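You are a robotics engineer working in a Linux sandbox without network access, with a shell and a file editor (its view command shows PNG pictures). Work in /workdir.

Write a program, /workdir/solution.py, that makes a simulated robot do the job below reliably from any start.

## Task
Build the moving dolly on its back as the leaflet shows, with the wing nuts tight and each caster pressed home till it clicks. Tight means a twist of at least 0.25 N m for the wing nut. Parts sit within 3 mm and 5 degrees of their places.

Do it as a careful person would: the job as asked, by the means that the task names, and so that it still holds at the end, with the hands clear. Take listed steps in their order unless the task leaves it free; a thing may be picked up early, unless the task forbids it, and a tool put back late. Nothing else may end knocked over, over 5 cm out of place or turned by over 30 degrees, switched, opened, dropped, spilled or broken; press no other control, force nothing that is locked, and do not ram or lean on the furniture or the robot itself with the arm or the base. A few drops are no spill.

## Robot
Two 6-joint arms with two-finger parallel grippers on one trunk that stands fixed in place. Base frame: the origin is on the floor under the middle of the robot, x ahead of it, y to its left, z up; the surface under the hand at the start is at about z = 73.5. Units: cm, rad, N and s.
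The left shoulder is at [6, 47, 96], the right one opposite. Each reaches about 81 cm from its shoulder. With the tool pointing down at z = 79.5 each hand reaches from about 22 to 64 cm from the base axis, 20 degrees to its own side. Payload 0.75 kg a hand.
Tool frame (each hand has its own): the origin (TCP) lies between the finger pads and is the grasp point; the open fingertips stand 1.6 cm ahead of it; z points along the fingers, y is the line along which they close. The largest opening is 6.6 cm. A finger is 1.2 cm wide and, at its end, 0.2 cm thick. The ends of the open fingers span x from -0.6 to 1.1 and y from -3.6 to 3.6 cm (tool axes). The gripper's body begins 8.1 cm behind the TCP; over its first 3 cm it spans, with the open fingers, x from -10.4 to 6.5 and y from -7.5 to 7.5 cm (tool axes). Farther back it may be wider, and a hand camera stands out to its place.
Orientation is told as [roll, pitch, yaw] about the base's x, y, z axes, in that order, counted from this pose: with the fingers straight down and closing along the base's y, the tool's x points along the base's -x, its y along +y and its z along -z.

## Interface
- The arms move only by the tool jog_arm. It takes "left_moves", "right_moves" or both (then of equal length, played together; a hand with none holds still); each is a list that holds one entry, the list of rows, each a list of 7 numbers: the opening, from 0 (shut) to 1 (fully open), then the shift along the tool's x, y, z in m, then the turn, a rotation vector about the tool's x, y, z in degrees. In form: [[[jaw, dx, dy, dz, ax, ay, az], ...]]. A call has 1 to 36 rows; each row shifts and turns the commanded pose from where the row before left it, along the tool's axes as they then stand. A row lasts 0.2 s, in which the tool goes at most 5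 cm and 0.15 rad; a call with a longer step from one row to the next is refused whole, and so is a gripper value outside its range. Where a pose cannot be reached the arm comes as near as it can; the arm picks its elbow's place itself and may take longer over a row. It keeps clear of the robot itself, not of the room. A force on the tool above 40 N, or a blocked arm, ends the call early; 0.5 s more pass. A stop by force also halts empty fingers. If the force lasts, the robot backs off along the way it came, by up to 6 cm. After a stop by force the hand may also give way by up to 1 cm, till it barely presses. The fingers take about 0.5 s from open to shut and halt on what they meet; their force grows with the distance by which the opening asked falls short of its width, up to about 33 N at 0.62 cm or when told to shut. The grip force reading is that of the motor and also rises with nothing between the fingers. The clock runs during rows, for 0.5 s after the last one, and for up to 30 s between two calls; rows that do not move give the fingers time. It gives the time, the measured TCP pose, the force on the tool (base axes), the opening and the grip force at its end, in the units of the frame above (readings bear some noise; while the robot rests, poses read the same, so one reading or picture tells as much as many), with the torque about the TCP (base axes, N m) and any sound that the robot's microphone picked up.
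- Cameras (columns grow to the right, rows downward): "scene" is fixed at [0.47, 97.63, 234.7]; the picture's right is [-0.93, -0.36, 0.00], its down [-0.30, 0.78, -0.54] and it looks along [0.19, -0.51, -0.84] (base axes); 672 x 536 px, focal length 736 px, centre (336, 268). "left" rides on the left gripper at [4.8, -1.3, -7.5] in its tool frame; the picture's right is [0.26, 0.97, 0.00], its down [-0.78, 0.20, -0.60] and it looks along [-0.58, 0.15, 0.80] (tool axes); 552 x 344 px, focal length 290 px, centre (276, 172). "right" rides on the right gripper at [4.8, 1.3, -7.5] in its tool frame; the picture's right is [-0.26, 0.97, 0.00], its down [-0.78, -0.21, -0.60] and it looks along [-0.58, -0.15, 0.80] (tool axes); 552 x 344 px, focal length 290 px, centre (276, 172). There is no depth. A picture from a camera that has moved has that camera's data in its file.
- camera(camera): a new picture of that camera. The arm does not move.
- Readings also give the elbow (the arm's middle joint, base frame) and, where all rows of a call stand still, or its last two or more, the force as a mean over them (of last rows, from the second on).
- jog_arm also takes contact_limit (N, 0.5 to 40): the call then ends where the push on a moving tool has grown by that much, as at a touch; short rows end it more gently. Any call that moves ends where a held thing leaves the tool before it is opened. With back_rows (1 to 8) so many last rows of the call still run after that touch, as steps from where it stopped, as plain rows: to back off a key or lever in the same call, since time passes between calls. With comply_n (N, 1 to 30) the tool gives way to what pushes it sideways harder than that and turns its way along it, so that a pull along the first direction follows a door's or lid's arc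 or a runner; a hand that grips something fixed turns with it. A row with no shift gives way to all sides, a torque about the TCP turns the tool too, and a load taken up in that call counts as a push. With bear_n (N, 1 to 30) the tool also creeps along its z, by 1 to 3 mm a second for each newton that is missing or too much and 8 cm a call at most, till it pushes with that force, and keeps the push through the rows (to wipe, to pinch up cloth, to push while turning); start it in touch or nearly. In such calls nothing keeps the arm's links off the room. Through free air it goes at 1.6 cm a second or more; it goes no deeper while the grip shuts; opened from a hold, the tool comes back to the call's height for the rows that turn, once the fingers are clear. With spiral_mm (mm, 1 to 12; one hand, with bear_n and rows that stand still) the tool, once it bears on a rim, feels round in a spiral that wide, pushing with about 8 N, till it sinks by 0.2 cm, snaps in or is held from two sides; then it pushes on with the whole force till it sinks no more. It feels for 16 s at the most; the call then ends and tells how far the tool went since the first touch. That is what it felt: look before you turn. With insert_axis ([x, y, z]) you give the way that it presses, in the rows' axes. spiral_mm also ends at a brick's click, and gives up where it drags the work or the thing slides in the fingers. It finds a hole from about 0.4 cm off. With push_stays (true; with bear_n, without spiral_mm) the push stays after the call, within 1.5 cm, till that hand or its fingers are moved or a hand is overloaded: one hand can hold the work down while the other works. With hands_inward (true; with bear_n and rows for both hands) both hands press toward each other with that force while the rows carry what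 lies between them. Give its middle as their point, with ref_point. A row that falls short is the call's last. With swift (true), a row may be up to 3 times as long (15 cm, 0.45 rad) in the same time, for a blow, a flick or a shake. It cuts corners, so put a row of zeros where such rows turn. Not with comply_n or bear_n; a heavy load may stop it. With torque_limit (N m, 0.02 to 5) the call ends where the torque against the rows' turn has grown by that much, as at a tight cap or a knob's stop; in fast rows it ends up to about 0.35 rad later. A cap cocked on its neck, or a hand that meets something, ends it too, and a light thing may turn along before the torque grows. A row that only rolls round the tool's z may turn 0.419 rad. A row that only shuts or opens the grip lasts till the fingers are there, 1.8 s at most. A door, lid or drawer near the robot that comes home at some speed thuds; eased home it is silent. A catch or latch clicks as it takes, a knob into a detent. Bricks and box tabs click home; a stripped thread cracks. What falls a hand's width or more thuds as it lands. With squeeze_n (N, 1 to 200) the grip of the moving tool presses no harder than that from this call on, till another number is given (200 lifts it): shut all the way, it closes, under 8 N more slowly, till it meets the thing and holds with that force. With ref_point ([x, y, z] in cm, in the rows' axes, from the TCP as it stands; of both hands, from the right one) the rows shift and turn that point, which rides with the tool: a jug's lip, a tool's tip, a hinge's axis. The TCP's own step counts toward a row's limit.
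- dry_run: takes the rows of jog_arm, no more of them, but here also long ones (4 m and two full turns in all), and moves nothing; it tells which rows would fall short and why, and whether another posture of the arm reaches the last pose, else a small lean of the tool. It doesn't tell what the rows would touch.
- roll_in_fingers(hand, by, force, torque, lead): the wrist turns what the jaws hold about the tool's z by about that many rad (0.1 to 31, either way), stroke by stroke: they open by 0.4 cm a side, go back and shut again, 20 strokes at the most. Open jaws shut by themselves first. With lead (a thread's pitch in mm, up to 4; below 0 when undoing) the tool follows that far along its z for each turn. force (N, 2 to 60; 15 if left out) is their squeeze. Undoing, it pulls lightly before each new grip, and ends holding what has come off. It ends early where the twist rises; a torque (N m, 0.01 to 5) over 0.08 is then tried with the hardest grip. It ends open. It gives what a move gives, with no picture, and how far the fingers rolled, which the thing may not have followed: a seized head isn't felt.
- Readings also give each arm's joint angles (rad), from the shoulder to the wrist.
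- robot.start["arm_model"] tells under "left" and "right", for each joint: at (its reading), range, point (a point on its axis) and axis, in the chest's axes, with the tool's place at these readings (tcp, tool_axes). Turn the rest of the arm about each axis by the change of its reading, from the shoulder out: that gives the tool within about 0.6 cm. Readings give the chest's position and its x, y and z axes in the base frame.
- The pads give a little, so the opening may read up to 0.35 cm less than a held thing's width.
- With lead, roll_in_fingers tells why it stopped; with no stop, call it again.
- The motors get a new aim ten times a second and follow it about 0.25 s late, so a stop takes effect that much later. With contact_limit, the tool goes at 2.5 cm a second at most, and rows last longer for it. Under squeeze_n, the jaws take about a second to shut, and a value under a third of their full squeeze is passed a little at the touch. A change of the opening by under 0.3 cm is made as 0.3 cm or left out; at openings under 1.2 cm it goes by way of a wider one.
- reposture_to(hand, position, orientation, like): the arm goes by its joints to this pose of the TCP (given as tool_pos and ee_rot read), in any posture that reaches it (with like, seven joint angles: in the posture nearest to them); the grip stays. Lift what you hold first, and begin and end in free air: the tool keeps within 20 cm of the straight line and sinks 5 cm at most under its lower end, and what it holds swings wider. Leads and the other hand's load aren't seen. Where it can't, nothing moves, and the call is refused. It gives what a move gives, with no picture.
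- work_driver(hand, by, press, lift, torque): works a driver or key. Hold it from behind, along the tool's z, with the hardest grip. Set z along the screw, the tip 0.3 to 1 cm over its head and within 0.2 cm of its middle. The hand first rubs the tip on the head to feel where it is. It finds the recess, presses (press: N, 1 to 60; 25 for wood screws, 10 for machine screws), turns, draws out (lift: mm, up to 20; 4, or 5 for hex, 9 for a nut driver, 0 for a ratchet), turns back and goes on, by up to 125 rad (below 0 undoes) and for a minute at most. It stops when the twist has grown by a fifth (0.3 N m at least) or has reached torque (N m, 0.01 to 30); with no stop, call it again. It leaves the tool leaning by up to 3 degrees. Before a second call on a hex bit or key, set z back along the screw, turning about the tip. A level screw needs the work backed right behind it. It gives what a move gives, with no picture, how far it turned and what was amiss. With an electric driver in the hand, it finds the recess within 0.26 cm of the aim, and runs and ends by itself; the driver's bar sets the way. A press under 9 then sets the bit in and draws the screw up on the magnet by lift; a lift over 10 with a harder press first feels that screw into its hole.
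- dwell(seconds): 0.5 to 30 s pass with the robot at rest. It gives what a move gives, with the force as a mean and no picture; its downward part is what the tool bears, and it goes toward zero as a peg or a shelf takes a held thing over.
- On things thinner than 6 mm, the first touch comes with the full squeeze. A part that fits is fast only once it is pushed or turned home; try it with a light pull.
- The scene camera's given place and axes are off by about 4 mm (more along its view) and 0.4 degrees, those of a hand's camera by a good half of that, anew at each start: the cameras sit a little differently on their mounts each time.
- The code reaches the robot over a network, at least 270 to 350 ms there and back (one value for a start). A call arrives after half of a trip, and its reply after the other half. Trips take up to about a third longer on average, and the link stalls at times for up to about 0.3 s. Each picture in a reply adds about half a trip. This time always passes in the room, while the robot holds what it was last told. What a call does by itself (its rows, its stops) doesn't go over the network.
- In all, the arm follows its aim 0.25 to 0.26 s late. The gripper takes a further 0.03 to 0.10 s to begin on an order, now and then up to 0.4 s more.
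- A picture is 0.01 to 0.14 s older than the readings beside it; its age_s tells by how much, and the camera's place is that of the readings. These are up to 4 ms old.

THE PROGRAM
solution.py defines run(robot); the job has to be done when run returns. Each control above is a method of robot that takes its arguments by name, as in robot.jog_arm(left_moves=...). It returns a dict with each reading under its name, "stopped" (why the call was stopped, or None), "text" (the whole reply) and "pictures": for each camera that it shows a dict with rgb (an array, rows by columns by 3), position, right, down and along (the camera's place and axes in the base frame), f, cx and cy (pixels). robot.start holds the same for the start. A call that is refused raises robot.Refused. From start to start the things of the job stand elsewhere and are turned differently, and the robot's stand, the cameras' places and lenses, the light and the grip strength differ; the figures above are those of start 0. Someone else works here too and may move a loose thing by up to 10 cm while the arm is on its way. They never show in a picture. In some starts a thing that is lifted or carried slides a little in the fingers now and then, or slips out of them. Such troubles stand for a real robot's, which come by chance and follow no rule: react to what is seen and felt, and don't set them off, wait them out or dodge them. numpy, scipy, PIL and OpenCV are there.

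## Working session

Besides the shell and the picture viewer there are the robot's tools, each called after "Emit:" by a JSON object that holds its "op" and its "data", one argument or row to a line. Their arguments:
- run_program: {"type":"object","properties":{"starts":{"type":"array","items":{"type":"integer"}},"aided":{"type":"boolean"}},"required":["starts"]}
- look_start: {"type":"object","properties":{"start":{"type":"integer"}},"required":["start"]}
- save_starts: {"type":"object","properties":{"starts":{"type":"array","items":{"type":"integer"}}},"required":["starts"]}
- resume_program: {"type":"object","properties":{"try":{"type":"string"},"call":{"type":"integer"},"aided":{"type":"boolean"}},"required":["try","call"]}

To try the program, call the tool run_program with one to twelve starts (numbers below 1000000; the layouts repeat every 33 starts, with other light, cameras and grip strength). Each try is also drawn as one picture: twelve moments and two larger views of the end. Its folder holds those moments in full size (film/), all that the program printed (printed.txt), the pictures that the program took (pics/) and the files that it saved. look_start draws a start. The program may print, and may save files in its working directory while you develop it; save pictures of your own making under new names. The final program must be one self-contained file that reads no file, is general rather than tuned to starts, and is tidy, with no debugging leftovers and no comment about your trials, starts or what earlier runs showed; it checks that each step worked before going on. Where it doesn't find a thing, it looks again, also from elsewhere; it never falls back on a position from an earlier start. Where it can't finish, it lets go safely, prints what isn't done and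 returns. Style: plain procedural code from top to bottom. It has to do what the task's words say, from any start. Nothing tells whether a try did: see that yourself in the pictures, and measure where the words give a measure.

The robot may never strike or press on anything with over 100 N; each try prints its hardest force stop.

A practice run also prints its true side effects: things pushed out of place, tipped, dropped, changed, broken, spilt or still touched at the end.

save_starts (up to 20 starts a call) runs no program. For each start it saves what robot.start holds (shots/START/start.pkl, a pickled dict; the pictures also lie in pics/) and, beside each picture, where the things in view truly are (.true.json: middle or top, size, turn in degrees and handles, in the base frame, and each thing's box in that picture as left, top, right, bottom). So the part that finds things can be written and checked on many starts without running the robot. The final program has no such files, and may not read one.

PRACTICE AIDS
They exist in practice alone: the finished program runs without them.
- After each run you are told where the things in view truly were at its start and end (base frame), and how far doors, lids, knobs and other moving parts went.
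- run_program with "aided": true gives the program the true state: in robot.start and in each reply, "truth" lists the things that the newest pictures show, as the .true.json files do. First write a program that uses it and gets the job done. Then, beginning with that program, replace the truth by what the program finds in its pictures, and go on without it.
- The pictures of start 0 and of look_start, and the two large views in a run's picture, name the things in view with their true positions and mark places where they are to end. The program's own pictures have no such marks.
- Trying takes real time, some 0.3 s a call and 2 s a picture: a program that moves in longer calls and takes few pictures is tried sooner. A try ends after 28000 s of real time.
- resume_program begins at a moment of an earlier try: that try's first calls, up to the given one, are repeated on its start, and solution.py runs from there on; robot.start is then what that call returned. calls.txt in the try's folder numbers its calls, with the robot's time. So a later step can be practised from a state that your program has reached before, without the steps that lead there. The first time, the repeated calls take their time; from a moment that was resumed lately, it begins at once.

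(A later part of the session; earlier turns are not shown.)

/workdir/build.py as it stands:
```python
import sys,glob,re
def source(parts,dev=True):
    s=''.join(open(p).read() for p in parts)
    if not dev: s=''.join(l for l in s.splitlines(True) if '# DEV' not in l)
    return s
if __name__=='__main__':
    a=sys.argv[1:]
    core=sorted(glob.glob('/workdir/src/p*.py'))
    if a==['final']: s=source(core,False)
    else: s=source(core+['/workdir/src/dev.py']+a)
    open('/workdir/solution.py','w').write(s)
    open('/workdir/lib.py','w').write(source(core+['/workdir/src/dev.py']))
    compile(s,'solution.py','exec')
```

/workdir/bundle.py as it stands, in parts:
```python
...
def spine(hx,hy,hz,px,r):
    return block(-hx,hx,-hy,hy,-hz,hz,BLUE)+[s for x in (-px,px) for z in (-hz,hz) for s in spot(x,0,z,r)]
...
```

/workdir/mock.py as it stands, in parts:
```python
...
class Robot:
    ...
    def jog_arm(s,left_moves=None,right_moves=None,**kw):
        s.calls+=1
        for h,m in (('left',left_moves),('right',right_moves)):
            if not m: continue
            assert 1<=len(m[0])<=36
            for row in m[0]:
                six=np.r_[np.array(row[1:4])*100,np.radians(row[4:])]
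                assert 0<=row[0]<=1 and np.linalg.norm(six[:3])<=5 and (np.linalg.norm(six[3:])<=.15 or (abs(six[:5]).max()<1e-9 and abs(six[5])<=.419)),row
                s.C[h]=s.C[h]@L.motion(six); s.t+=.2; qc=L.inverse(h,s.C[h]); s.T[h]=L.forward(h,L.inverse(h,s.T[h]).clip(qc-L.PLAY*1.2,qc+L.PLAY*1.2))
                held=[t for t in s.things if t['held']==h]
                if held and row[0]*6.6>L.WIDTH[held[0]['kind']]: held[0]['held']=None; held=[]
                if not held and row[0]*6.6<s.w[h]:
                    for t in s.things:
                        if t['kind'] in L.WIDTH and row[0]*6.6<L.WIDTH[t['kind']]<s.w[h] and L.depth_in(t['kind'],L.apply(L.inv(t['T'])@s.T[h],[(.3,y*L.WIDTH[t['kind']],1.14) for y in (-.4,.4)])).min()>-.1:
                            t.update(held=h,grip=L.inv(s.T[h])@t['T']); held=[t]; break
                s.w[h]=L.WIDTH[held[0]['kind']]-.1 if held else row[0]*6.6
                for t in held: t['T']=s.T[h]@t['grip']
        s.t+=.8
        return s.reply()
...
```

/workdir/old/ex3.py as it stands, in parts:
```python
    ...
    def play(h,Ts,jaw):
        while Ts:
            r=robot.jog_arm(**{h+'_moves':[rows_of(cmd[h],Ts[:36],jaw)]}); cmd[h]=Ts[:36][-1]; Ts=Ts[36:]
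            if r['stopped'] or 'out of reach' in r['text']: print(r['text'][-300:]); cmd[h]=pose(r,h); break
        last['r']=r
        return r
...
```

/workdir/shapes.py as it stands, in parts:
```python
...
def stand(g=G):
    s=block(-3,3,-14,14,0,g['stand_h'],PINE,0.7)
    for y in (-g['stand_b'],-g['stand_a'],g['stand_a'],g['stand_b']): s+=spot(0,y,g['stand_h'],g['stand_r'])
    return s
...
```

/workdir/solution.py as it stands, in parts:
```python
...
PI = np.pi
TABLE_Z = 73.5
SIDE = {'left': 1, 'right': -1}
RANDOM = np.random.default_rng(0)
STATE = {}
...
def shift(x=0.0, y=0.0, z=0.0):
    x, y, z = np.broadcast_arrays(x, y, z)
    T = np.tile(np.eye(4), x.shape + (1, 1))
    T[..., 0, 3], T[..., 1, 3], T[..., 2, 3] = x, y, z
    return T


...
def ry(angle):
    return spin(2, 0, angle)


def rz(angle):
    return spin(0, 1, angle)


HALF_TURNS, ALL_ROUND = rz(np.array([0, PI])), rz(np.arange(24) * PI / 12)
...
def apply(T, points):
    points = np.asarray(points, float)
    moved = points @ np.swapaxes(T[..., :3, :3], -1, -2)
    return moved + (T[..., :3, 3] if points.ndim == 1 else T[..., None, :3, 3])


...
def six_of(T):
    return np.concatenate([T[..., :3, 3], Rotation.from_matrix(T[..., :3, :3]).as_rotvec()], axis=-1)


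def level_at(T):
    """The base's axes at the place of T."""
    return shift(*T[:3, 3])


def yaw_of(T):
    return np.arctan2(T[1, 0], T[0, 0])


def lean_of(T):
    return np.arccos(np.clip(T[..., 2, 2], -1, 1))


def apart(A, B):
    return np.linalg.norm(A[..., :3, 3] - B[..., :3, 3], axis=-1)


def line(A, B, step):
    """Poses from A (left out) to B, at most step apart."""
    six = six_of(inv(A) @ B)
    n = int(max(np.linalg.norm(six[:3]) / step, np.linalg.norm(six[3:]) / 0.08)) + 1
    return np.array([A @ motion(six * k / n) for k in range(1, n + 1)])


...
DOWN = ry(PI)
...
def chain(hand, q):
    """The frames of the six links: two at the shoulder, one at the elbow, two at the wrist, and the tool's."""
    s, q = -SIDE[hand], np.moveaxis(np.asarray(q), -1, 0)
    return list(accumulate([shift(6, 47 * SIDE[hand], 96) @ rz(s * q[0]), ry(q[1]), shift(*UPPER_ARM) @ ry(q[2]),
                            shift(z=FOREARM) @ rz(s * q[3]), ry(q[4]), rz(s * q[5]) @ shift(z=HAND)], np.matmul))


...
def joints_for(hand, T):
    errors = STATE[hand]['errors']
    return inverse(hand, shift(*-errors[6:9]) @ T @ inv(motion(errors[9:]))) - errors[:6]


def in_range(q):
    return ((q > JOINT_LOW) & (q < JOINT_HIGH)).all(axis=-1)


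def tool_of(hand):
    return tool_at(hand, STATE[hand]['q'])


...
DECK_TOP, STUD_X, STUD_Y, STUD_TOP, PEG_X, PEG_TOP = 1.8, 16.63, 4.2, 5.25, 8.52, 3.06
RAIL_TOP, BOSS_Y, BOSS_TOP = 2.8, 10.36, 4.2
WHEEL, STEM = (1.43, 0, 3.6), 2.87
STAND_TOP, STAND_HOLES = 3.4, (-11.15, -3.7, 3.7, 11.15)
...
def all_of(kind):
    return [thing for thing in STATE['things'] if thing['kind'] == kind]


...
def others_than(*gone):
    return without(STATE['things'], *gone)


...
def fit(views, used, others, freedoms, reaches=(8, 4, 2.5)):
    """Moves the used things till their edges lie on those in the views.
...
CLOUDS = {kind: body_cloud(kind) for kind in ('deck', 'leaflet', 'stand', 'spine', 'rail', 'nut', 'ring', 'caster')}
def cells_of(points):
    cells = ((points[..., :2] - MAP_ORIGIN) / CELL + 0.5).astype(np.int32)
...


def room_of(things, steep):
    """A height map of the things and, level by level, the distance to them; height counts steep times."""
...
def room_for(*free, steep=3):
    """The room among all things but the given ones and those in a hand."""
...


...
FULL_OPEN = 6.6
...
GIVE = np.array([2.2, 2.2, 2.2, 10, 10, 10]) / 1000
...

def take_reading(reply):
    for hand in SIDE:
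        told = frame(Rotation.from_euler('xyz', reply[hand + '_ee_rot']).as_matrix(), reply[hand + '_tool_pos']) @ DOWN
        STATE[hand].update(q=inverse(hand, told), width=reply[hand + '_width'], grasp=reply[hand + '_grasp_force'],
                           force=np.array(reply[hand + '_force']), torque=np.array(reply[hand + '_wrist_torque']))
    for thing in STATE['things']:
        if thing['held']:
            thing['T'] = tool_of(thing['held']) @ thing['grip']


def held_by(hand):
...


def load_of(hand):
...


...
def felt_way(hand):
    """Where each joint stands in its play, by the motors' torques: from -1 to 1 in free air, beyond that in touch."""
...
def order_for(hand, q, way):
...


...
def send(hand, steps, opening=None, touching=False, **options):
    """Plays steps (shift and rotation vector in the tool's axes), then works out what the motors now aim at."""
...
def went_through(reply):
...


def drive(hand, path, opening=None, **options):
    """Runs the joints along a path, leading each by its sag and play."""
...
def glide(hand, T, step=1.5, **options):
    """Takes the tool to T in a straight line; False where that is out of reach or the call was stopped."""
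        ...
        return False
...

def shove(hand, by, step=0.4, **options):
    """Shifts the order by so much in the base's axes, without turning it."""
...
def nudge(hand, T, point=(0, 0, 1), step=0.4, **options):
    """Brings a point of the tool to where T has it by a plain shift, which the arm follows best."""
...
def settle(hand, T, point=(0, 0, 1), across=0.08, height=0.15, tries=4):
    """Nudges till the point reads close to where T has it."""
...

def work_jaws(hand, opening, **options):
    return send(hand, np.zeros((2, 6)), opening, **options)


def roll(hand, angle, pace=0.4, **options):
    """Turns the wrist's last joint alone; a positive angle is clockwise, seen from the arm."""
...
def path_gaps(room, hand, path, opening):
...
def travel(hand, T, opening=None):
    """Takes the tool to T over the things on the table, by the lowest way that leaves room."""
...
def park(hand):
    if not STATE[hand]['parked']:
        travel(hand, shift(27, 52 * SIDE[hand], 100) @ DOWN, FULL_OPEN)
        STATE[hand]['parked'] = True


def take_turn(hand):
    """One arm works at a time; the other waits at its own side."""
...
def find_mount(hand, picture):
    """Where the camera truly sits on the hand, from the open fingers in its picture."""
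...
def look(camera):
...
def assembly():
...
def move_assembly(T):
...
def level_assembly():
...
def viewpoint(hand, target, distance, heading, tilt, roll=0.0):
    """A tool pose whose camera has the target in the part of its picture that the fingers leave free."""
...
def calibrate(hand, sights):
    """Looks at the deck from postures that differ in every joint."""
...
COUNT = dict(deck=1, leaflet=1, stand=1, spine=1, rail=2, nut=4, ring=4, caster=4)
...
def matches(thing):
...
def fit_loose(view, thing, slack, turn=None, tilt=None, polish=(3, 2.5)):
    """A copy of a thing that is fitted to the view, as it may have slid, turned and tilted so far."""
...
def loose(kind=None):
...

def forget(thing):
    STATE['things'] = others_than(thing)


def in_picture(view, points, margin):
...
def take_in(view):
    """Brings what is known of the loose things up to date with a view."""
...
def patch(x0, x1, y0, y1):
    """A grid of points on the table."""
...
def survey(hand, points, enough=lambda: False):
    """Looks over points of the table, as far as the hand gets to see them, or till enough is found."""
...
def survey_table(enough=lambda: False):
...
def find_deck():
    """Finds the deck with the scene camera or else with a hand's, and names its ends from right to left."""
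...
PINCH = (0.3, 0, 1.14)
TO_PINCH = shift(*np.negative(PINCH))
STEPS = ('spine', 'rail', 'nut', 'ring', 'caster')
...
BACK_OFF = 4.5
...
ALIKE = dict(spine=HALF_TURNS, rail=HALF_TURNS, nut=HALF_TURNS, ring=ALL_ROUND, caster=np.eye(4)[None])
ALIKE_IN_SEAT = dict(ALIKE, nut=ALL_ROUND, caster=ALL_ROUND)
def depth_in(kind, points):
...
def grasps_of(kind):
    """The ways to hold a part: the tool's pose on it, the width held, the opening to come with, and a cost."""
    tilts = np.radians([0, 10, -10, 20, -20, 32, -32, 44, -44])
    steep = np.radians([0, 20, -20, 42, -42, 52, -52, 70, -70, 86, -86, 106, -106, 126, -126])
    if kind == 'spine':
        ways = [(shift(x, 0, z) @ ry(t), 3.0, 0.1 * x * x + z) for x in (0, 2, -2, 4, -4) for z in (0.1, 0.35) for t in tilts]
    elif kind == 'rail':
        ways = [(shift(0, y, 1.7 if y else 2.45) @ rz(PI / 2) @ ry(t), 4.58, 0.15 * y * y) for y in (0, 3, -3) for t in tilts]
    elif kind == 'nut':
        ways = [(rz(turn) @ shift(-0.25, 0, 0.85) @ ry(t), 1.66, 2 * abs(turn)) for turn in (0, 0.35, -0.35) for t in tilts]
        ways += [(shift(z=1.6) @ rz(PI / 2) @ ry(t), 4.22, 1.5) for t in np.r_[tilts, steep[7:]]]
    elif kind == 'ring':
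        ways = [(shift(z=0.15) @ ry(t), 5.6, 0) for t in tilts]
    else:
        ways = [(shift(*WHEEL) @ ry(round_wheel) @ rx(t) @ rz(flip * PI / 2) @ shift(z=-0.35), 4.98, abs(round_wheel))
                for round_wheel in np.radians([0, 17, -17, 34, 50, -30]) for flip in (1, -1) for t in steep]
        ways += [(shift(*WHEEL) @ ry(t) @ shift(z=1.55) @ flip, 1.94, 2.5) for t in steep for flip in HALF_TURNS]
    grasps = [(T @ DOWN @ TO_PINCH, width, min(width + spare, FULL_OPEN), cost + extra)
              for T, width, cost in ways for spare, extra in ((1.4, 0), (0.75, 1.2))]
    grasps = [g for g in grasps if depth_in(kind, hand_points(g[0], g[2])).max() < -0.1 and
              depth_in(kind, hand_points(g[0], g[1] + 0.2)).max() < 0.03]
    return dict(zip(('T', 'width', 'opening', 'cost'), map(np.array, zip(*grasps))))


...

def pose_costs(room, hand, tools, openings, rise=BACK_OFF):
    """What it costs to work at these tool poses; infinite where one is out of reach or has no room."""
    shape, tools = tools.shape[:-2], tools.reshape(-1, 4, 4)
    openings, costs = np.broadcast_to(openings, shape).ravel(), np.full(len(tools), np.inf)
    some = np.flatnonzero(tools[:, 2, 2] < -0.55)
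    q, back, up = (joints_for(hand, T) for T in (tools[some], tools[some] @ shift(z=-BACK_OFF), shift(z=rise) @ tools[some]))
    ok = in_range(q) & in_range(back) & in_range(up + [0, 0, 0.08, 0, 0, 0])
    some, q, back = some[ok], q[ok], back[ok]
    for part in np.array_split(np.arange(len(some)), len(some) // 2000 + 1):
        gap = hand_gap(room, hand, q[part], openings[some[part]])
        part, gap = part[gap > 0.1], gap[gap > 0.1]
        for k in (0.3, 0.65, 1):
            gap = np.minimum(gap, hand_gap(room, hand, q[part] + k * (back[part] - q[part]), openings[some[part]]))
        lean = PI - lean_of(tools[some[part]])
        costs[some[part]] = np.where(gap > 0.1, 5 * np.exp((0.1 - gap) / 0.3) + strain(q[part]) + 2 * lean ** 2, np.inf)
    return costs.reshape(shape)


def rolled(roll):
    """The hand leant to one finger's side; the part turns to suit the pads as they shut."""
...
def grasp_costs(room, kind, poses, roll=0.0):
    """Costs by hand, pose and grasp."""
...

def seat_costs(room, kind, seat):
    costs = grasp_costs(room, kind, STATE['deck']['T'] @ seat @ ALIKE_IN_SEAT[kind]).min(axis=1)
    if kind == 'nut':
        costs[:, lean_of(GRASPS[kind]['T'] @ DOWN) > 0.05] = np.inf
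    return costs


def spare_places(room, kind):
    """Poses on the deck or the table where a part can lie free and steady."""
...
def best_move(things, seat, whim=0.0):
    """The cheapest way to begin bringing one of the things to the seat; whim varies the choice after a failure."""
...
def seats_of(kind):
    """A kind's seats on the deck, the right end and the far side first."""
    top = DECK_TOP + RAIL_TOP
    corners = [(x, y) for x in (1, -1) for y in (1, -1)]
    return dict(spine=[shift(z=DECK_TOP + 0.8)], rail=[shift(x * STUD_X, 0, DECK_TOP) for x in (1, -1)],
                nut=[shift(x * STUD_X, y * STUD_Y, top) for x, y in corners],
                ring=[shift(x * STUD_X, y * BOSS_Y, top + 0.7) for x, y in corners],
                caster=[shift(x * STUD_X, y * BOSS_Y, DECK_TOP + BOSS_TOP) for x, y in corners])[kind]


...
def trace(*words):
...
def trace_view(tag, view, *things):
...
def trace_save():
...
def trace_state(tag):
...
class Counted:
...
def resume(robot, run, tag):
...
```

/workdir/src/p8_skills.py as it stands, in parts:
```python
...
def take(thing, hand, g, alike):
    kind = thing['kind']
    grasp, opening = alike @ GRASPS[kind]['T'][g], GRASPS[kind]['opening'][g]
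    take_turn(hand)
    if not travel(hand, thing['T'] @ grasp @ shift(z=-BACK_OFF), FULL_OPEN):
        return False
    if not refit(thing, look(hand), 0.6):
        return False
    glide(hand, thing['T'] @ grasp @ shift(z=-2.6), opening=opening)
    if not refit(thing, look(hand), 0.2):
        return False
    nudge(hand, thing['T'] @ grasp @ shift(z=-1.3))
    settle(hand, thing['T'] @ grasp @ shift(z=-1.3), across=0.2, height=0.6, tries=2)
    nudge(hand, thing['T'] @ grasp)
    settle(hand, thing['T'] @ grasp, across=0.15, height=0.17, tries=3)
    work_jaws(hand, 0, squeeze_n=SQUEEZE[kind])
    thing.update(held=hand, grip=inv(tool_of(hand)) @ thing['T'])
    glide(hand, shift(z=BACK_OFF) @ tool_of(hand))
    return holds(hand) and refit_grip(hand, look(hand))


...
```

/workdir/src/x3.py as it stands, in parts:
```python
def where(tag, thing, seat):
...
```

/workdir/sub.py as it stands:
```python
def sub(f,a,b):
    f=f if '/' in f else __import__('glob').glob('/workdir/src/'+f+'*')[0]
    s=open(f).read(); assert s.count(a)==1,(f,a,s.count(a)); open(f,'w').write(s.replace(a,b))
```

View /workdir/v/m.png

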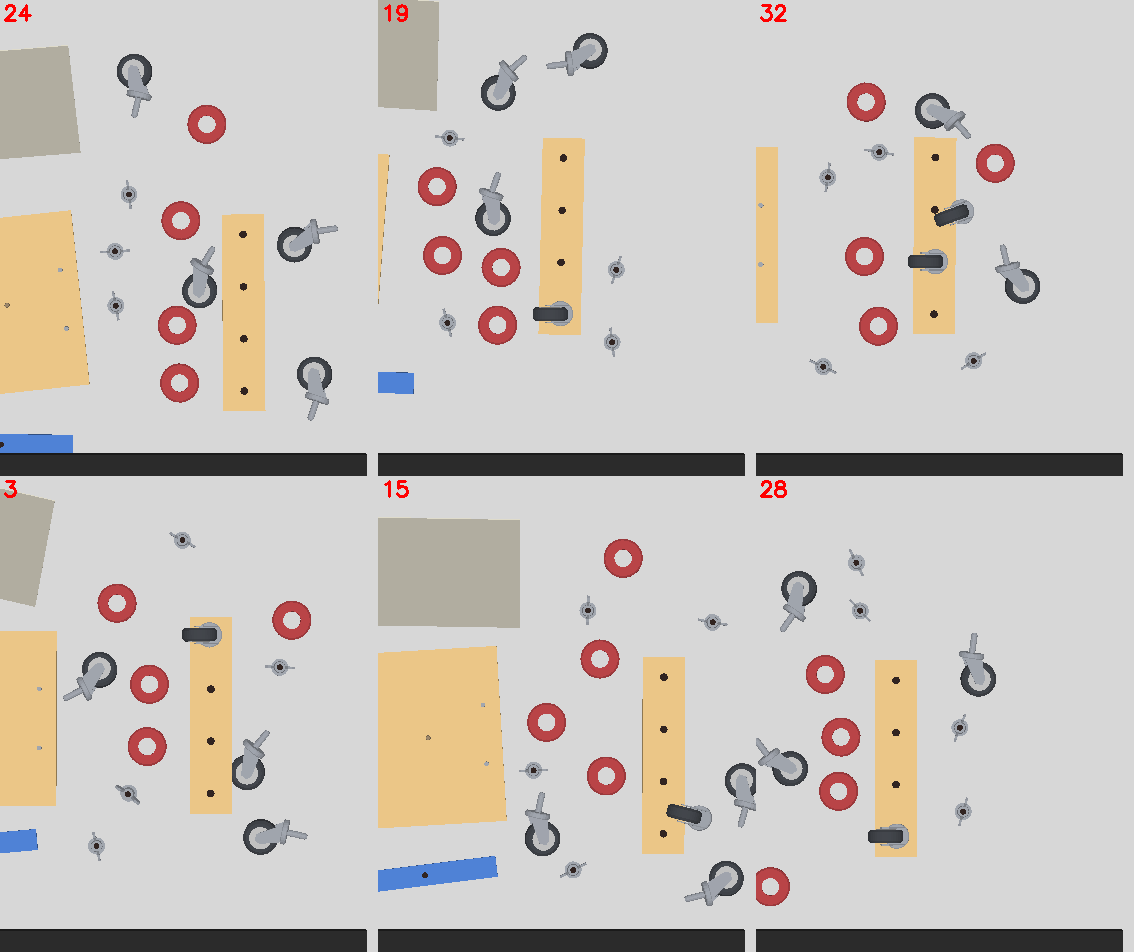

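```bash
cd /workdir && python3 - <<'E'
from sub import sub
sub('p7',"""1.94, 2.5) for t in steep for flip in HALF_TURNS]
""","""1.94, 2.5) for t in steep for flip in HALF_TURNS]
        ways += [(shift(z=z) @ rz(side * PI / 2 + turn) @ ry(PI / 2 + t) @ shift(z=-0.2) @ flip, width, cost)
                 for z, width, cost in ((0.4, 3.6, 3), (-1.2, 0.94, 4.5)) for side in (1, -1) for turn in (0, 0.35, -0.35, 0.65, -0.65)
                 for t in (0, 0.35, -0.35, 0.7) for flip in HALF_TURNS]
""")
sub('p7',"def pose_costs(room, hand, tools, openings, rise=BACK_OFF):","def pose_costs(room, hand, tools, openings, least=0.1):")
sub('p7',"shift(z=rise) @","shift(z=BACK_OFF) @")
sub('p7',"part, gap = part[gap > 0.1], gap[gap > 0.1]","part, gap = part[gap > least], gap[gap > least]")
sub('p7',"np.where(gap > 0.1, 5 *","np.where(gap > least, 5 *")
sub('p7',"shift(x * STUD_X, y * BOSS_Y, DECK_TOP + BOSS_TOP) for","shift(x * STUD_X, y * BOSS_Y, DECK_TOP + BOSS_TOP + COLLAR) for")
sub('p7',"costs = grasp_costs(room, kind, STATE['deck']['T'] @ seat @ ALIKE_IN_SEAT[kind]).min(axis=1)","costs = grasp_costs(room, kind, seat_at(kind, seat) @ ALIKE_IN_SEAT[kind]).min(axis=1)")
sub('p7','''def seat_costs(''','''def seat_at(kind, seat):
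    """Where a seat is now. Rings and casters go by their rail, which has some play on the deck."""
    T = STATE['deck']['T'] @ seat
    if kind in ('ring', 'caster'):
        rail = min((t for t in assembly() if t['kind'] == 'rail'), key=lambda t: apart(t['T'], T))
        T = rail['T'] @ inv(rail['seat']) @ seat
    return T


def seat_costs(''')
sub('p2',"WHEEL, STEM = (1.43, 0, 3.6), 2.87","WHEEL, STEM, COLLAR = (1.43, 0, 3.6), 2.87, 0.25")
sub('p5',"""        take_reading(reply)
        reply['short']""","""        take_reading(reply)
        STATE['clicked'] |= any(word in reply['text'].partition('heard:')[2] for word in ('snap', 'click'))
        reply['short']""")
sub('p5','''def work_jaws(''','''def give_under(hand, force):
    """How far the joints give when the fingers press straight down with this force."""
    links = chain(hand, STATE[hand]['q'])
    return GIVE * [(-SIDE[hand] * T[:3, 2] if k in (0, 3, 5) else T[:3, 1]) @ np.cross(links[5][:3, 3] - T[:3, 3], [0, 0, -force / 100])
                   for k, T in enumerate(links)]


def stroke(hand, by, force=0):
    """Moves the tool slowly by so much while it presses down."""
    path = joints_for(hand, line(tool_of(hand), shift(*by) @ tool_of(hand), 0.3))
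    return went_through(drive(hand, path + give_under(hand, force), touching=True))


def ease(hand):
    """Takes the strain out of the joints, so that the arm has no reason to creep."""
    arm = STATE[hand]
    shove(hand, order_for(hand, arm['q'], 0)[:3, 3] - arm['order'][:3, 3], 1.0)


def work_jaws(''')
sub('p5',"""        travel(hand, shift(27, 52 * SIDE[hand], 100) @ DOWN, FULL_OPEN)
        STATE[hand]['parked'] = True
""","""        STATE[hand]['parked'] = travel(hand, shift(27, 52 * SIDE[hand], 100) @ DOWN, FULL_OPEN)
""")
sub('p6b',"""def forget(thing):
    STATE['things'] = others_than(thing)
""","""def forget(thing):
    STATE.update(things=others_than(thing), missed=thing['T'][:2, 3])
    thing['held'] = None
""")
open('src/p8_skills.py','w').write('''

# ---------------------------------------------------------------- keeping track of the work

def refit(thing, view, slack):
    """Fits a loose thing anew, from near where it was."""
    trial = fit_loose(view, thing, slack)
    trace_view('refit', view, trial)  # DEV
    trace('moved', six_of(inv(thing['T']) @ trial['T']))  # DEV
    if matches(trial):
        thing['T'] = trial['T']
    return matches(trial)


def refit_grip(hand, view, slack=1.0):
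    """Fits how the part lies in the fingers, with more slack where it seems to have slid."""
    thing, trials = held_by(hand), []
    for scale in (slack, 2, 4):
        trial = dict(thing, T=view['tool'] @ thing['grip'])
        spread = scale * np.array([0.2, 0.06 + 0.06 / scale, 0.15, 0.03, 0.08, 0.03])
        fit([view], [trial], others_than(thing), [([trial], view['tool'] @ shift(*PINCH), spread)], (int(24 * scale), 8, 4, 2.5))
        trace_view('grip', view, trial)  # DEV
        trace('slid', six_of(TO_PINCH @ inv(view['tool']) @ trial['T'] @ inv(thing['grip']) @ shift(*PINCH)).round(3).tolist())  # DEV
        trials.append(trial)
        if trial['match'] > 0.72:
            break
    best = max(trials, key=merit)
    if matches(best):
        thing.update(grip=inv(view['tool']) @ best['T'], T=best['T'])
    return matches(best)


def fit_assembly(view, deck, slack):
    """Copies of the deck and its wooden and rubber parts, fitted as one from the given pose of the deck."""
    trials = [dict(t, T=deck if t['seat'] is None else deck @ t['seat']) for t in assembly() if t['kind'] not in ('nut', 'caster')]
    pivot = shift(*view['tool'][:2, 3], TABLE_Z + 3)
    fit([view], trials, others_than(*trials), [(trials, pivot, [slack, slack, 0.1, 0.003, 0.003, slack / 25])], (int(40 * slack) + 6, 8, 4))
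    return trials


def match_of(trials):
    seen = sum(t['seen'] for t in trials)
    return sum(t['seen'] * t['match'] for t in trials) / seen if seen > 20 else 0.0


def refit_assembly(view, slack=0.3):
    """Fits the assembly as a whole, then each part within its play."""
    level_assembly()
    tries = [fit_assembly(view, STATE['deck']['T'], slack)]
    if match_of(tries[0]) < 0.6:
        tries.append(fit_assembly(view, STATE['deck']['T'], 1.3))
    trials = max(tries, key=match_of)
    freedoms = [([t], t['T'], [PLAY_IN_SEAT[t['kind']]] * 2 + [0.02, 0.001, 0.001, PLAY_IN_SEAT[t['kind']] / 7]) for t in trials[1:]]
    fit([view], trials, others_than(*trials), freedoms + [(trials, trials[0]['T'], [0.1, 0.1, 0.05, 0.001, 0.001, 0.004])], (7, 4, 2.5))
    trace_view('assembly', view, *trials)  # DEV
    trace('deck moved', six_of(inv(STATE['deck']['T']) @ trials[0]['T']).round(3).tolist())  # DEV
    if match_of(trials) < 0.55:
        return False
    move_assembly(trials[0]['T'])
    for thing in assembly():
        thing['T'] = next((t['T'] for t in trials if t['name'] is thing['name']), thing['T'])
    return True


def stand_back(hand, point, distance=18):
    """Raises the hand to where its camera has the point well in view."""
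    heading = yaw_of(tool_of(hand) @ DOWN)
    poses = np.array([viewpoint(hand, point, distance + more, heading + turn, tilt) for more in (0, 4)
                      for turn in np.arange(-6, 7) * 0.4 for tilt in (0, 0.25, -0.25, 0.5, -0.5)])
    q = joints_for(hand, poses)
    cost = abs(q - STATE[hand]['q']) @ [2, 2, 1, 1, 1, 0.6] + 100 * ~in_range(q)
    cost += 100 * (path_gaps(room_for(steep=1), hand, q, FULL_OPEN) < 2)
    return travel(hand, poses[cost.argmin()], None if held_by(hand) else FULL_OPEN)


def find_assembly(hand):
    """Looks for the deck from higher up, where it is not where it was."""
    for distance in (24, 31):
        deck = STATE['deck']['T']
        stand_back(hand, apply(deck, (-5 * SIDE[hand], 0, 3)), distance)
        view = look(hand)
        if refit_assembly(view, 0.6):
            return True
        places = RANDOM.uniform(-1, 1, (200, 3)) * [10, 10, 0.3]
        tries = [fit_assembly(view, deck @ shift(x, y) @ rz(turn), 1.5) for x, y, turn in places]
        move_assembly(max(tries, key=lambda trials: sum(map(merit, trials)))[0]['T'])
        if refit_assembly(view, 0.6):
            return True
        move_assembly(deck)
    return False


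def holds(hand):
    """Whether the fingers still hold their part; if not, it has to be looked for."""
    thing, arm = held_by(hand), STATE[hand]
    if thing and not (arm['grasp'] > 1.5 and abs(arm['width'] - thing['width'] + 0.1) < 0.55):
        trace('LOST', thing['kind'])  # DEV
        forget(thing)
        work_jaws(hand, min(arm['width'] + 1, FULL_OPEN), squeeze_n=200)
        glide(hand, tool_of(hand) @ shift(z=-BACK_OFF))
    return held_by(hand) is not None


# ---------------------------------------------------------------- taking and setting down

SQUEEZE = dict(spine=200, rail=200, nut=200, ring=4, caster=200)


def take(move):
    """Picks a thing up as planned. False where it lies otherwise than the plan had it, or doesn't come along."""
    thing, hand, opening = move['thing'], move['hand'], move['opening']
    grasp, planned = move['grasp'] @ rolled(move['roll']), thing['T']
    take_turn(hand)
    if not travel(hand, planned @ grasp @ shift(z=-BACK_OFF), FULL_OPEN):
        return False
    view = look(hand)
    take_in(view)
    if not any(t is thing for t in STATE['things']) or not refit(thing, view, 0.5):
        forget(thing)
        return False
    if apart(thing['T'] @ grasp, planned @ grasp) > 2 or np.isinf(pose_costs(room_for(thing), hand, thing['T'] @ grasp, opening, -0.1)):
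        trace('REPLAN')  # DEV
        return False
    glide(hand, thing['T'] @ grasp @ shift(z=-2.6), opening=opening)
    if not refit(thing, look(hand), 0.2):
        forget(thing)
        return False
    nudge(hand, thing['T'] @ grasp @ shift(z=-1.3))
    settle(hand, thing['T'] @ grasp @ shift(z=-1.3), across=0.2, height=0.6, tries=2)
    nudge(hand, thing['T'] @ grasp)
    if not settle(hand, thing['T'] @ grasp, across=0.15, height=0.17, tries=3):
        glide(hand, tool_of(hand) @ shift(z=-BACK_OFF))
        return False
    work_jaws(hand, 0, squeeze_n=SQUEEZE[thing['kind']])
    grip = rolled(move['roll']) @ inv(tool_of(hand)) @ thing['T']
    thing.update(held=hand, width=move['width'], grip=shift(y=-(grip @ move['grasp'] @ inv(TO_PINCH))[1, 3]) @ grip)
    if not holds(hand):
        return False
    glide(hand, shift(z=BACK_OFF) @ tool_of(hand))
    if holds(hand) and not refit_grip(hand, look(hand)):
        glide(hand, shift(z=0.2 - BACK_OFF) @ tool_of(hand))
        let_go(hand)
        forget(thing)
    return holds(hand)


def let_go(hand):
    thing = held_by(hand)
    thing['held'] = None
    work_jaws(hand, min(thing['width'] + 1.0, FULL_OPEN), squeeze_n=200)
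    glide(hand, tool_of(hand) @ shift(z=-BACK_OFF))


def set_down(hand, place=None):
    """Lays the held part down at the given place or, where the grip doesn't allow that, at another."""
    thing, room = held_by(hand), room_for()
    kind, costs = thing['kind'], np.array([np.inf])
    for places in ([] if place is None else [place[None]]) + [spare_places(room, kind)[0]]:
        places = (places[:, None] @ ALIKE[kind]).reshape(-1, 4, 4)
        costs = pose_costs(room, hand, places @ inv(thing['grip']), min(thing['width'] + 0.8, FULL_OPEN), -0.1)
        if np.isfinite(costs.min()):
            break
    else:
        return lower_here(hand)
    place = places[costs.argmin()]
    travel(hand, shift(z=3) @ place @ inv(thing['grip']))
    if not holds(hand):
        return
    refit_grip(hand, look(hand))
    T = place @ inv(thing['grip'])
    glide(hand, shift(z=1) @ T)
    nudge(hand, shift(z=0.1) @ T)
    if tool_of(hand)[2, 3] > T[2, 3] + 0.25:
        nudge(hand, T)
    if holds(hand):
        thing['T'] = shift(*thing['T'][:2, 3] - place[:2, 3]) @ place
        let_go(hand)
        if not refit(thing, look(hand), 0.4):
            forget(thing)


def lower_here(hand):
    """Lets the held part down onto whatever is under it, in whatever attitude it has."""
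    thing = held_by(hand)
    points = apply(thing['T'], CLOUDS[thing['kind']])
    glide(hand, shift(z=0.1 - (points[:, 2] - room_for()['tops'][cells_of(points)]).min()) @ tool_of(hand), 0.5)
    let_go(hand)
    forget(thing)


def set_fingertips(thing, point, by=(0, 0, 0)):
    """Brings shut fingertips to a point by a thing, leaning so that they can go on by so much. Returns the hand."""
    leans = (ALL_ROUND[:, None] @ ry(np.radians([0, 12, -12, 24, -24, 36, -36])) @ DOWN @ shift(-0.3, 0, -1.59)).reshape(-1, 4, 4)
    fixed = thing['seat'] is not None or thing is STATE['deck']
    tools, before, after = shift(*apply(thing['T'], point)) @ leans, room_for(), room_for(*assembly() if fixed else [thing])
    costs = np.array([pose_costs(before, hand, tools, 0) + pose_costs(after, hand, shift(*by) @ tools, 0) for hand in SIDE])
    h, k = np.unravel_index(costs.argmin(), costs.shape)
    hand = list(SIDE)[h]
    trace('tips', hand, costs.min(), np.degrees(PI - lean_of(leans[k])))  # DEV
    if np.isinf(costs.min()):
        return None
    take_turn(hand)
    travel(hand, tools[k] @ shift(z=-BACK_OFF), FULL_OPEN)
    if not (refit_assembly(look(hand), 0.5) if fixed else refit(thing, look(hand), 0.5)):
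        return None
    T = shift(*apply(thing['T'], point)) @ leans[k]
    work_jaws(hand, 0)
    glide(hand, T @ shift(z=-1.2))
    nudge(hand, T)
    settle(hand, T, across=0.2, tries=2)
    return hand


def slide(thing, point, by, force=0):
    """Slides a thing by so much along the table, with fingertips beside it or, given a force, on its top."""
    hand = set_fingertips(thing, point, by)
    if hand:
        if force:
            stroke(hand, (0, 0, -0.5), force)
        stroke(hand, by, force)
        ease(hand)
        glide(hand, tool_of(hand) @ shift(z=-BACK_OFF))
        work_jaws(hand, FULL_OPEN)
    return hand


def shift_deck(distance):
    """Pushes the deck away by its near edge, or draws it closer by the seated spine."""
    deck = STATE['deck']
    way = deck['T'][:3, 1] * np.sign(distance)
    hand = slide(deck, (0, -13.7, 0.8) if distance > 0 else (0, 2.7, DECK_TOP + 0.6), way * (abs(distance) + 0.9))
    if hand:
        move_assembly(shift(*way * abs(distance)) @ deck['T'])
        find_assembly(hand)


def free_spine(spine):
    """Draws the spine out from under the robot's platform, after making room for that where the deck is in the way."""
    wanted = np.clip(23.5 - spine['T'][0, 3], 1.5, 6)
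    gap = -apply(inv(STATE['deck']['T']), spine['T'][:3, 3])[1] - 14
    if gap < wanted + 1.5 and not STATE['deck shifted']:
        STATE['deck shifted'] = True
        shift_deck(min(wanted + 2 - gap, 3.3))
        gap = -apply(inv(STATE['deck']['T']), spine['T'][:3, 3])[1] - 14
    by = np.array([np.clip(gap - 2, 1, wanted), 0, 0])
    hand = slide(spine, (0, 0.5 * np.sign(spine['T'][0, 1]), 1.3), by, 9)
    if hand:
        spine['T'] = shift(*by * 0.7) @ spine['T']
        stand_back(hand, spine['T'][:3, 3], 24)
        if not refit(spine, look(hand), 1.5):
            forget(spine)


# ---------------------------------------------------------------- seating parts

# How far over its seat a part first meets what it goes on, and the point of it that has to line up.
ENTRY = dict(spine=PEG_TOP - DECK_TOP, rail=STUD_TOP - DECK_TOP, nut=STUD_TOP - DECK_TOP - RAIL_TOP, ring=BOSS_TOP - RAIL_TOP,
             caster=STEM - COLLAR)
MATING = dict(spine=(0, 0, -0.8), rail=(0, 0, 0), nut=(0, 0, 0), ring=(0, 0, -0.7), caster=(0, 0, -STEM))
# How low a part has to be brought before it is let go.
LOW_ENOUGH = dict(spine=0.3, rail=0.4, ring=0.3, caster=0.85)
PLAY_IN_SEAT = dict(spine=0.04, rail=0.1, ring=0.1)


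def off_seat(thing, seat):
    return six_of(inv(seat_at(thing['kind'], seat)) @ thing['T'])


def astray(thing, seat):
    """How far the farthest point of a part is from its place; a round part may be turned as it likes."""
    off, points = inv(seat_at(thing['kind'], seat)) @ thing['T'], CLOUDS[thing['kind']]
    if ALIKE_IN_SEAT[thing['kind']] is ALL_ROUND:
        off = off @ rz(-yaw_of(off))
    return np.linalg.norm(apply(off, points) - points, axis=1).max()


def over_seat(thing, seat, height):
    """The tool's pose that has the held part so high over its seat, and the point of the tool that has to be there."""
    return shift(z=height) @ seat_at(thing['kind'], seat) @ inv(thing['grip']), apply(thing['grip'], MATING[thing['kind']])


def line_up(hand, seat):
    """Brings the held part just over its seat. Returns the seat, turned as the part is to sit in it, or None."""
    thing = held_by(hand)
    kind = thing['kind']
    seats = seat @ ALIKE_IN_SEAT[kind]
    tools = seat_at(kind, seat) @ ALIKE_IN_SEAT[kind] @ inv(thing['grip'])
    costs = pose_costs(room_for(), hand, tools, min(thing['width'] + 0.8, FULL_OPEN), -0.2)
    if kind == 'nut':
        costs += 3 * abs(joints_for(hand, tools)[:, 5] - 2.3 * SIDE[hand])
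    trace('seat cost', costs.min().round(1))  # DEV
    seat = seats[costs.argmin()]
    if np.isinf(costs.min()) or not travel(hand, over_seat(thing, seat, ENTRY[kind] + 3)[0]):
        return None
    for height, slack in ((1.5, 0.5), (0.7, 0.15), (0.7, 0.1)):
        if not holds(hand):
            return None
        view = look(hand)
        if not refit_grip(hand, view, slack * 2):
            return None
        if not refit_assembly(view, slack):
            find_assembly(hand)
            return None
        T, point = over_seat(thing, seat, ENTRY[kind] + height)
        if height < 1 and np.linalg.norm(six_of(inv(T) @ tool_of(hand))[3:] * [1, 1, 1.5]) < 0.02:
            nudge(hand, T, point)
            break
        glide(hand, T, 0.7)
    for height in (0.5, 0.35, 0.25):
        if np.hypot(*(apply(tool_of(hand), point) - apply(T, point))[:2]) > 0.07:
            nudge(hand, over_seat(thing, seat, ENTRY[kind] + height)[0], point)
    return seat if holds(hand) else None


def pressing(hand):
    """How hard the tool presses down beyond what friction reads as."""
    return STATE[hand]['force'][2] + load_of(hand) - 3.0


def feel_round(hand):
    down = tool_of(hand)[:3, :3].T @ [0, 0, -1]
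    send(hand, np.zeros((3, 6)), bear_n=6, spiral_mm=5, insert_axis=down.tolist())


def wiggle(hand):
    """Circles and twists the held part a little, to free it where it binds."""
    order, angles = STATE[hand]['order'], np.arange(17) * PI / 4
    size = np.sin(np.linspace(0, PI, 17)) ** 0.5
    poses = shift(0.2 * size * np.cos(angles), 0.2 * size * np.sin(angles)) @ level_at(order) @ rz(0.035 * size * np.sin(1.5 * angles))
    poses = poses @ inv(level_at(order)) @ order
    send(hand, six_of(inv(poses[:-1]) @ poses[1:]), touching=True)


def lower_in(hand, seat):
    """Lowers the held part onto its pins, feeling for them where it rests on their ends, and looks whether it is down."""
    thing = held_by(hand)
    entry, low = ENTRY[thing['kind']], LOW_ENOUGH[thing['kind']]
    nudge(hand, *over_seat(thing, seat, entry - 0.4), 0.2, touching=True)
    remedies = [feel_round, wiggle]
    for _ in range(12):
        height = off_seat(thing, seat)[2]
        trace('lower', off_seat(thing, seat).round(3).tolist(), round(pressing(hand), 1))  # DEV
        if not holds(hand):
            return False
        if height < low:
            break
        if pressing(hand) < 4:
            shove(hand, np.array([0, 0, -min(height, 0.35 if height > entry - 0.5 else 0.9)]), 0.3, touching=True)
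        elif remedies:
            remedies.pop(0 if height > entry - 0.45 else -1)(hand)
        else:
            break
    view = look(hand)
    refit_grip(hand, view)
    refit_assembly(view, 0.3)
    trace('down', off_seat(thing, seat).round(3).tolist(), round(astray(thing, seat), 2))  # DEV
    return astray(thing, seat) < low + 0.5


def press_till_click(hand):
    for force in (11, 16, 21, 26, 31):
        if STATE['clicked'] or not stroke(hand, (0, 0, 0), force):
            break
    ease(hand)


def inspect(hand, thing, seat):
    """Looks how a part that was let go sits, and counts it to the assembly if it is in its place."""
    released = thing['T']
    thing['T'] = seat_at(thing['kind'], seat)
    stand_back(hand, thing['T'][:3, 3])
    view = look(hand)
    if not refit_assembly(view, 0.3) and find_assembly(hand):
        view = look(hand)
    home = seat_at(thing['kind'], seat)
    if ALIKE_IN_SEAT[thing['kind']] is ALL_ROUND:
        home = home @ rz(yaw_of(inv(home) @ released))
    trials = [fit_loose(view, dict(thing, T=home), 0.1, 0.2 if thing['kind'] in ('nut', 'caster') else 0.01, 0.01),
              fit_loose(view, dict(thing, T=released), 0.4, 0.1, 0.08)]
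    best = max(trials, key=lambda t: t['match'] + 0.05 * (t is trials[0]))
    for t in trials:  # DEV
        trace('inspect', off_seat(t, seat).round(3).tolist(), '%.2f/%.0f astray %.2f' % (t['match'], t['seen'], astray(t, seat)))  # DEV
    trace_view('inspect', view, trials[-1])  # DEV
    thing['T'] = best['T']
    if not matches(best):
        forget(thing)
    elif astray(best, seat) < (0.7 if thing['kind'] == 'caster' else 0.4):
        thing['seat'] = seat
    return thing['seat'] is not None


# ---------------------------------------------------------------- screwing a wing nut down

PITCH, TIGHT = 0.125, 0.45
# The openings that clear and that catch the wings, the angle at which the fingers meet these, and the run-up.
WIDE, NARROW, CATCH, RUN_UP = 5.8, 2.7, 1.0, 0.75


def wrist_roll(hand):
    return -SIDE[hand] * STATE[hand]['q'][5]


def start_nut(hand, seat):
    """Sets the held nut on its stud and gives it the first turn. Returns how high it should stand."""
    nut = held_by(hand)
    nudge(hand, *over_seat(nut, seat, ENTRY['nut'] - 0.15), 0.15, touching=True)
    for _ in range(4):
        trace('lower', off_seat(nut, seat).round(3).tolist(), round(pressing(hand), 1))  # DEV
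        if pressing(hand) > 2.5:
            break
        shove(hand, np.array([0, 0, -0.2]), 0.1, touching=True)
    roll(hand, min(PI + 0.6, 2.9 - wrist_roll(hand)), 0.25, touching=True)
    trace('started', off_seat(nut, seat).round(3).tolist(), round(pressing(hand), 1))  # DEV
    nut['held'] = None
    ease(hand)
    work_jaws(hand, WIDE)


def nut_height(hand, nut, seat):
    """How high the nut stands on its stud by a fresh look, or None where it isn't on it."""
    view = look(hand)
    refit_assembly(view, 0.3)
    stud = seat_at('nut', seat)
    nut['T'] = shift(*stud[:2, 3], stud[2, 3] + off_seat(nut, seat)[2].clip(0, ENTRY['nut'])) @ rz(yaw_of(nut['T']))
    best = max((fit_loose(view, dict(nut, T=nut['T'] @ rz(turn)), 0.08, 0.15, 0.02) for turn in (0, 0.3, -0.3)), key=merit)
    trace_view('nut', view, best)  # DEV
    trace('nut', six_of(inv(nut['T']) @ best['T']).round(3).tolist(), 'height %.2f' % off_seat(best, seat)[2])  # DEV
    return off_seat(best, seat)[2] if matches(best) else None


def centre_on(hand, seat):
    """Sets the open fingers upright round the stud, at the height of the wings."""
    T = shift(z=2.94) @ level_at(seat_at('nut', seat)) @ rz(yaw_of(tool_of(hand) @ DOWN)) @ DOWN
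    if lean_of(tool_of(hand) @ DOWN) > 0.05:
        glide(hand, T, 0.5)
    if apart(tool_of(hand), T) > 0.22:
        settle(hand, T, across=0.15, height=0.2, tries=2)
        ease(hand)


def tighten(hand):
    """Turns on in small steps while the twist rises."""
    for _ in range(9):
        if abs(STATE[hand]['torque'][2]) > TIGHT or wrist_roll(hand) > 3.0:
            break
        roll(hand, 0.035, touching=True)
    return abs(STATE[hand]['torque'][2]) > TIGHT


def screw_down(hand, nut, seat):
    """Pushes the wings round with the parted fingers, half a turn a stroke, till the nut is tight."""
    height, tight = ENTRY['nut'] - PITCH / 2, False
    for count in range(22):
        if count % 3 == 0 and nut_height(hand, nut, seat) is None:
            break
        centre_on(hand, seat)
        wings = yaw_of(inv(tool_of(hand)) @ nut['T'])
        roll(hand, (wrist_roll(hand) + wings + CATCH - RUN_UP + 2.9) % PI - 2.9 - wrist_roll(hand), opening=WIDE)
        begun = wrist_roll(hand)
        reply = roll(hand, min(PI + RUN_UP, 2.7 - begun), 0.4 if height > 0.24 else 0.085, opening=NARROW, torque_limit=0.15, touching=True)
        tight = bool(reply['stopped']) and tighten(hand)
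        height -= (wrist_roll(hand) - begun - RUN_UP) / (2 * PI) * PITCH
        nut['T'] = shift(z=max(height, 0)) @ level_at(seat_at('nut', seat)) @ rz(yaw_of(tool_of(hand) @ rz(-CATCH)))
        trace('stroke', count, 'height %.2f' % height, tight)  # DEV
        roll(hand, -0.3, 0.15, touching=True)
        work_jaws(hand, WIDE)
        if tight:
            break
    glide(hand, shift(z=BACK_OFF) @ tool_of(hand))
    return tight
''')
open('src/p9_job.py','w').write('''

# ---------------------------------------------------------------- the job

NAMES = dict(spine='spine', rail='rails', nut='wing nuts', ring='bumper rings', caster='casters')


def search(kind):
    """Looks for a missing part, first round the spot where one was missed, then all over the table."""
    def found():
        return len(all_of(kind)) >= COUNT[kind]

    x, y = STATE['missed']
    for reach in (5, 14):
        if not found():
            survey('left' if y > STATE['deck']['T'][1, 3] else 'right', patch(x - reach, x + reach, y - reach, y + reach), found)
    survey_table(found)


def put_in(hand, seat):
    """Takes the held part to its seat and makes it fast there. True once it is seen to sit."""
    thing = held_by(hand)
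    kind, turned = thing['kind'], None
    STATE['clicked'] = False
    for _ in range(4):
        turned = line_up(hand, seat)
        if turned is not None and (kind == 'nut' or lower_in(hand, turned)):
            break
        if not holds(hand):
            return False
        if turned is not None:
            trace('RETRY')  # DEV
            ease(hand)
            glide(hand, shift(z=ENTRY[kind] + 2 - off_seat(thing, turned)[2]) @ tool_of(hand), 0.7)
        if not holds(hand):
            return False
    else:
        set_down(hand)
        return False
    trace_state('%s%d in' % (kind, len(assembly())))  # DEV
    if kind == 'nut':
        start_nut(hand, turned)
        if not screw_down(hand, thing, turned):
            forget(thing)
            return False
    else:
        if kind == 'caster':
            press_till_click(hand)
        let_go(hand)
    return inspect(hand, thing, turned) and (kind != 'caster' or press_wheel(thing))


def press_wheel(caster):
    """Presses on the wheel of a caster that hasn't clicked yet."""
    for _ in range(3):
        hand = None if STATE['clicked'] else set_fingertips(caster, np.add(WHEEL, (0, 0, 3.0)))
        if hand:
            stroke(hand, (0, 0, -0.5), 5)
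            press_till_click(hand)
            glide(hand, tool_of(hand) @ shift(z=-BACK_OFF))
    if not STATE['clicked']:
        STATE['doubts'].append('a caster was pressed hard but not heard to click')
    return True


def mount(kind, seat):
    """Gets a part into a seat, with a fresh look and a new plan after each mishap."""
    mishaps = 0
    for _ in range(20):
        if len(all_of(kind)) < COUNT[kind]:
            search(kind)
        things = [t for t in loose(kind) if (abs(apply(inv(STATE['deck']['T']), t['T'][:3, 3]))[:2] < (20, 13.5)).all()] or loose(kind)
        move = best_move(things, seat, min(mishaps, 4)) if things else None
        if move:  # DEV
            trace('PLAN', kind, move['thing']['T'][:3, 3], move['hand'], 'cost %.1f width %.1f roll %.2f lean %.0f' % (move['cost'], move['width'], move['roll'], np.degrees(PI - lean_of(move['thing']['T'] @ move['grasp']))), None if move['place'] is None else move['place'][:3, 3])  # DEV
        if move and np.isfinite(move['cost']):
            if not take(move):
                mishaps += 1
            elif move['place'] is not None:
                set_down(move['hand'], move['place'])
            elif put_in(move['hand'], seat):
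                return True
            else:
                mishaps += 1
        else:
            mishaps += 2
            if things and kind == 'spine':
                free_spine(things[0])
            elif things:
                forget(things[0])
        if mishaps:  # DEV
            trace('MISHAPS', mishaps)  # DEV
        if mishaps > 10:
            break
    return False


def bring_studs_in_reach():
    """Draws the deck a little closer where a hand could not stand upright over each stud."""
    room = room_of([], 3)
    if max(seat_costs(room, 'nut', seat).min() for seat in seats_of('nut')) > 2:
        shift_deck(-3.3)


def wake(robot):
    STATE.update(robot=robot, things=[], white={}, clicked=False, doubts=[], missed=(45, -35))
    STATE['robot'] = Counted(robot)  # DEV
    STATE['deck shifted'] = False
    for hand in SIDE:
        STATE[hand] = dict(errors=np.zeros(15), opening=FULL_OPEN, parked=False)
    take_reading(robot.start)
    for hand in SIDE:
        arm, way = STATE[hand], felt_way(hand)
        arm.update(way=way, order=order_for(hand, arm['q'], way), mount=find_mount(hand, robot.start['pictures'][hand]))


def get_ready():
    sights = []
    if not (find_deck() and calibrate('right', sights) and calibrate('left', sights)):
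        return False
    survey_table()
    survey_table(all_found)
    trace_state('surveyed')  # DEV
    return True


def build():
    for kind in STEPS:
        for seat in seats_of(kind):
            if any(t['kind'] == kind and apart(t['seat'], seat) < 1 for t in assembly()[1:]):  # DEV
                continue  # DEV
            if not mount(kind, seat):
                return
            if kind == 'spine':
                bring_studs_in_reach()
            trace_state('done%d' % (len(assembly()) - 1))  # DEV


def report():
    seated = [t['kind'] for t in assembly()]
    undone = ['%d of the %d %s not mounted' % (COUNT[k] - seated.count(k), COUNT[k], NAMES[k]) for k in STEPS if seated.count(k) < COUNT[k]]
    print('Not done: ' + '; '.join(undone + STATE['doubts']) if undone or STATE['doubts'] else 'The dolly is built.')
''')
open('src/x9.py','w').write('''

RESUME = {}


def run(robot):
    try:
        if robot.start['time'] > 1:
            resume(robot, *RESUME[min(RESUME, key=lambda t: abs(t - robot.start['time']))])
            for k, v in dict(clicked=False, doubts=[], missed=(45, -35)).items():
                STATE.setdefault(k, v)
            STATE.setdefault('deck shifted', False)
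        else:
            wake(robot)
            assert get_ready()
        build()
        for hand in SIDE:
            park(hand)
        report()
    finally:
        trace_save()
''')
sub('./mock.py',"if held and row[0]*6.6>L.WIDTH[held[0]['kind']]:","if held and row[0]*6.6>held[0]['width']:")
sub('./mock.py',"""                        if t['kind'] in L.WIDTH and row[0]*6.6<L.WIDTH[t['kind']]<s.w[h] and L.depth_in(t['kind'],L.apply(L.inv(t['T'])@s.T[h],[(.3,y*L.WIDTH[t['kind']],1.14) for y in (-.4,.4)])).min()>-.1:
                            t.update(held=h,grip=L.inv(s.T[h])@t['T']); held=[t]; break
                s.w[h]=L.WIDTH[held[0]['kind']]-.1 if held else row[0]*6.6
""","""                        ys=np.arange(-s.w[h]/2,s.w[h]/2,.05)
                        if t['kind'] not in L.STEPS or row[0]>0: continue
                        ys=ys[L.depth_in(t['kind'],L.apply(L.inv(t['T'])@s.T[h],[(.3,y,1.14) for y in ys]))>-.03]
                        if len(ys)>3:
                            t.update(held=h,grip=L.shift(0,-(ys[0]+ys[-1])/2)@L.inv(s.T[h])@t['T'],width=ys[-1]-ys[0]); held=[t]; break
                s.w[h]=held[0]['width']-.1 if held else row[0]*6.6
""")
E
python3 build.py src/x9.py && python3 -m pyflakes solution.py 2>/dev/null | head; export OMP_NUM_THREADS=1; (python3 t_plan.py 19 3 15 & python3 t_plan.py 24 28 32; wait)
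```

```text
24 FAIL[19.  0.] | l6r l1 | r0 r1 r7l FAIL[18. 28.] | r0 r1 r7l r3 | r5/ r8/ r20l/ r27/l/ | 16s
19 l1 | l6 l0 | FAILseat r1 r6l r7l | r3 r0 r7l r7l | r2 r7/ r22l r26l/ | 19s
28 l4/ | l1 l1 | FAILseat r1 r8l r8l | r2 r0 l2 r7l | r1 r8/ r15/l r28/l/ | 19s
3 l1 | l6r l0 | r1 r1 r6l r14/*l | r1 r0 r6l r8l | r1 r6/ r12/l r24l/ | 17s
15 r4/ | l6r l0 | r1 r1 r7l r9l | r0 r1 r7l r2 | r1 r6/ r8/ r28l/ | 15s
32 l1 | l6r l0 | FAILseat r1 r7l r7l | r2 r0 r7l r10l | r1 r0 r19l/ r43/l/ | 17s
```

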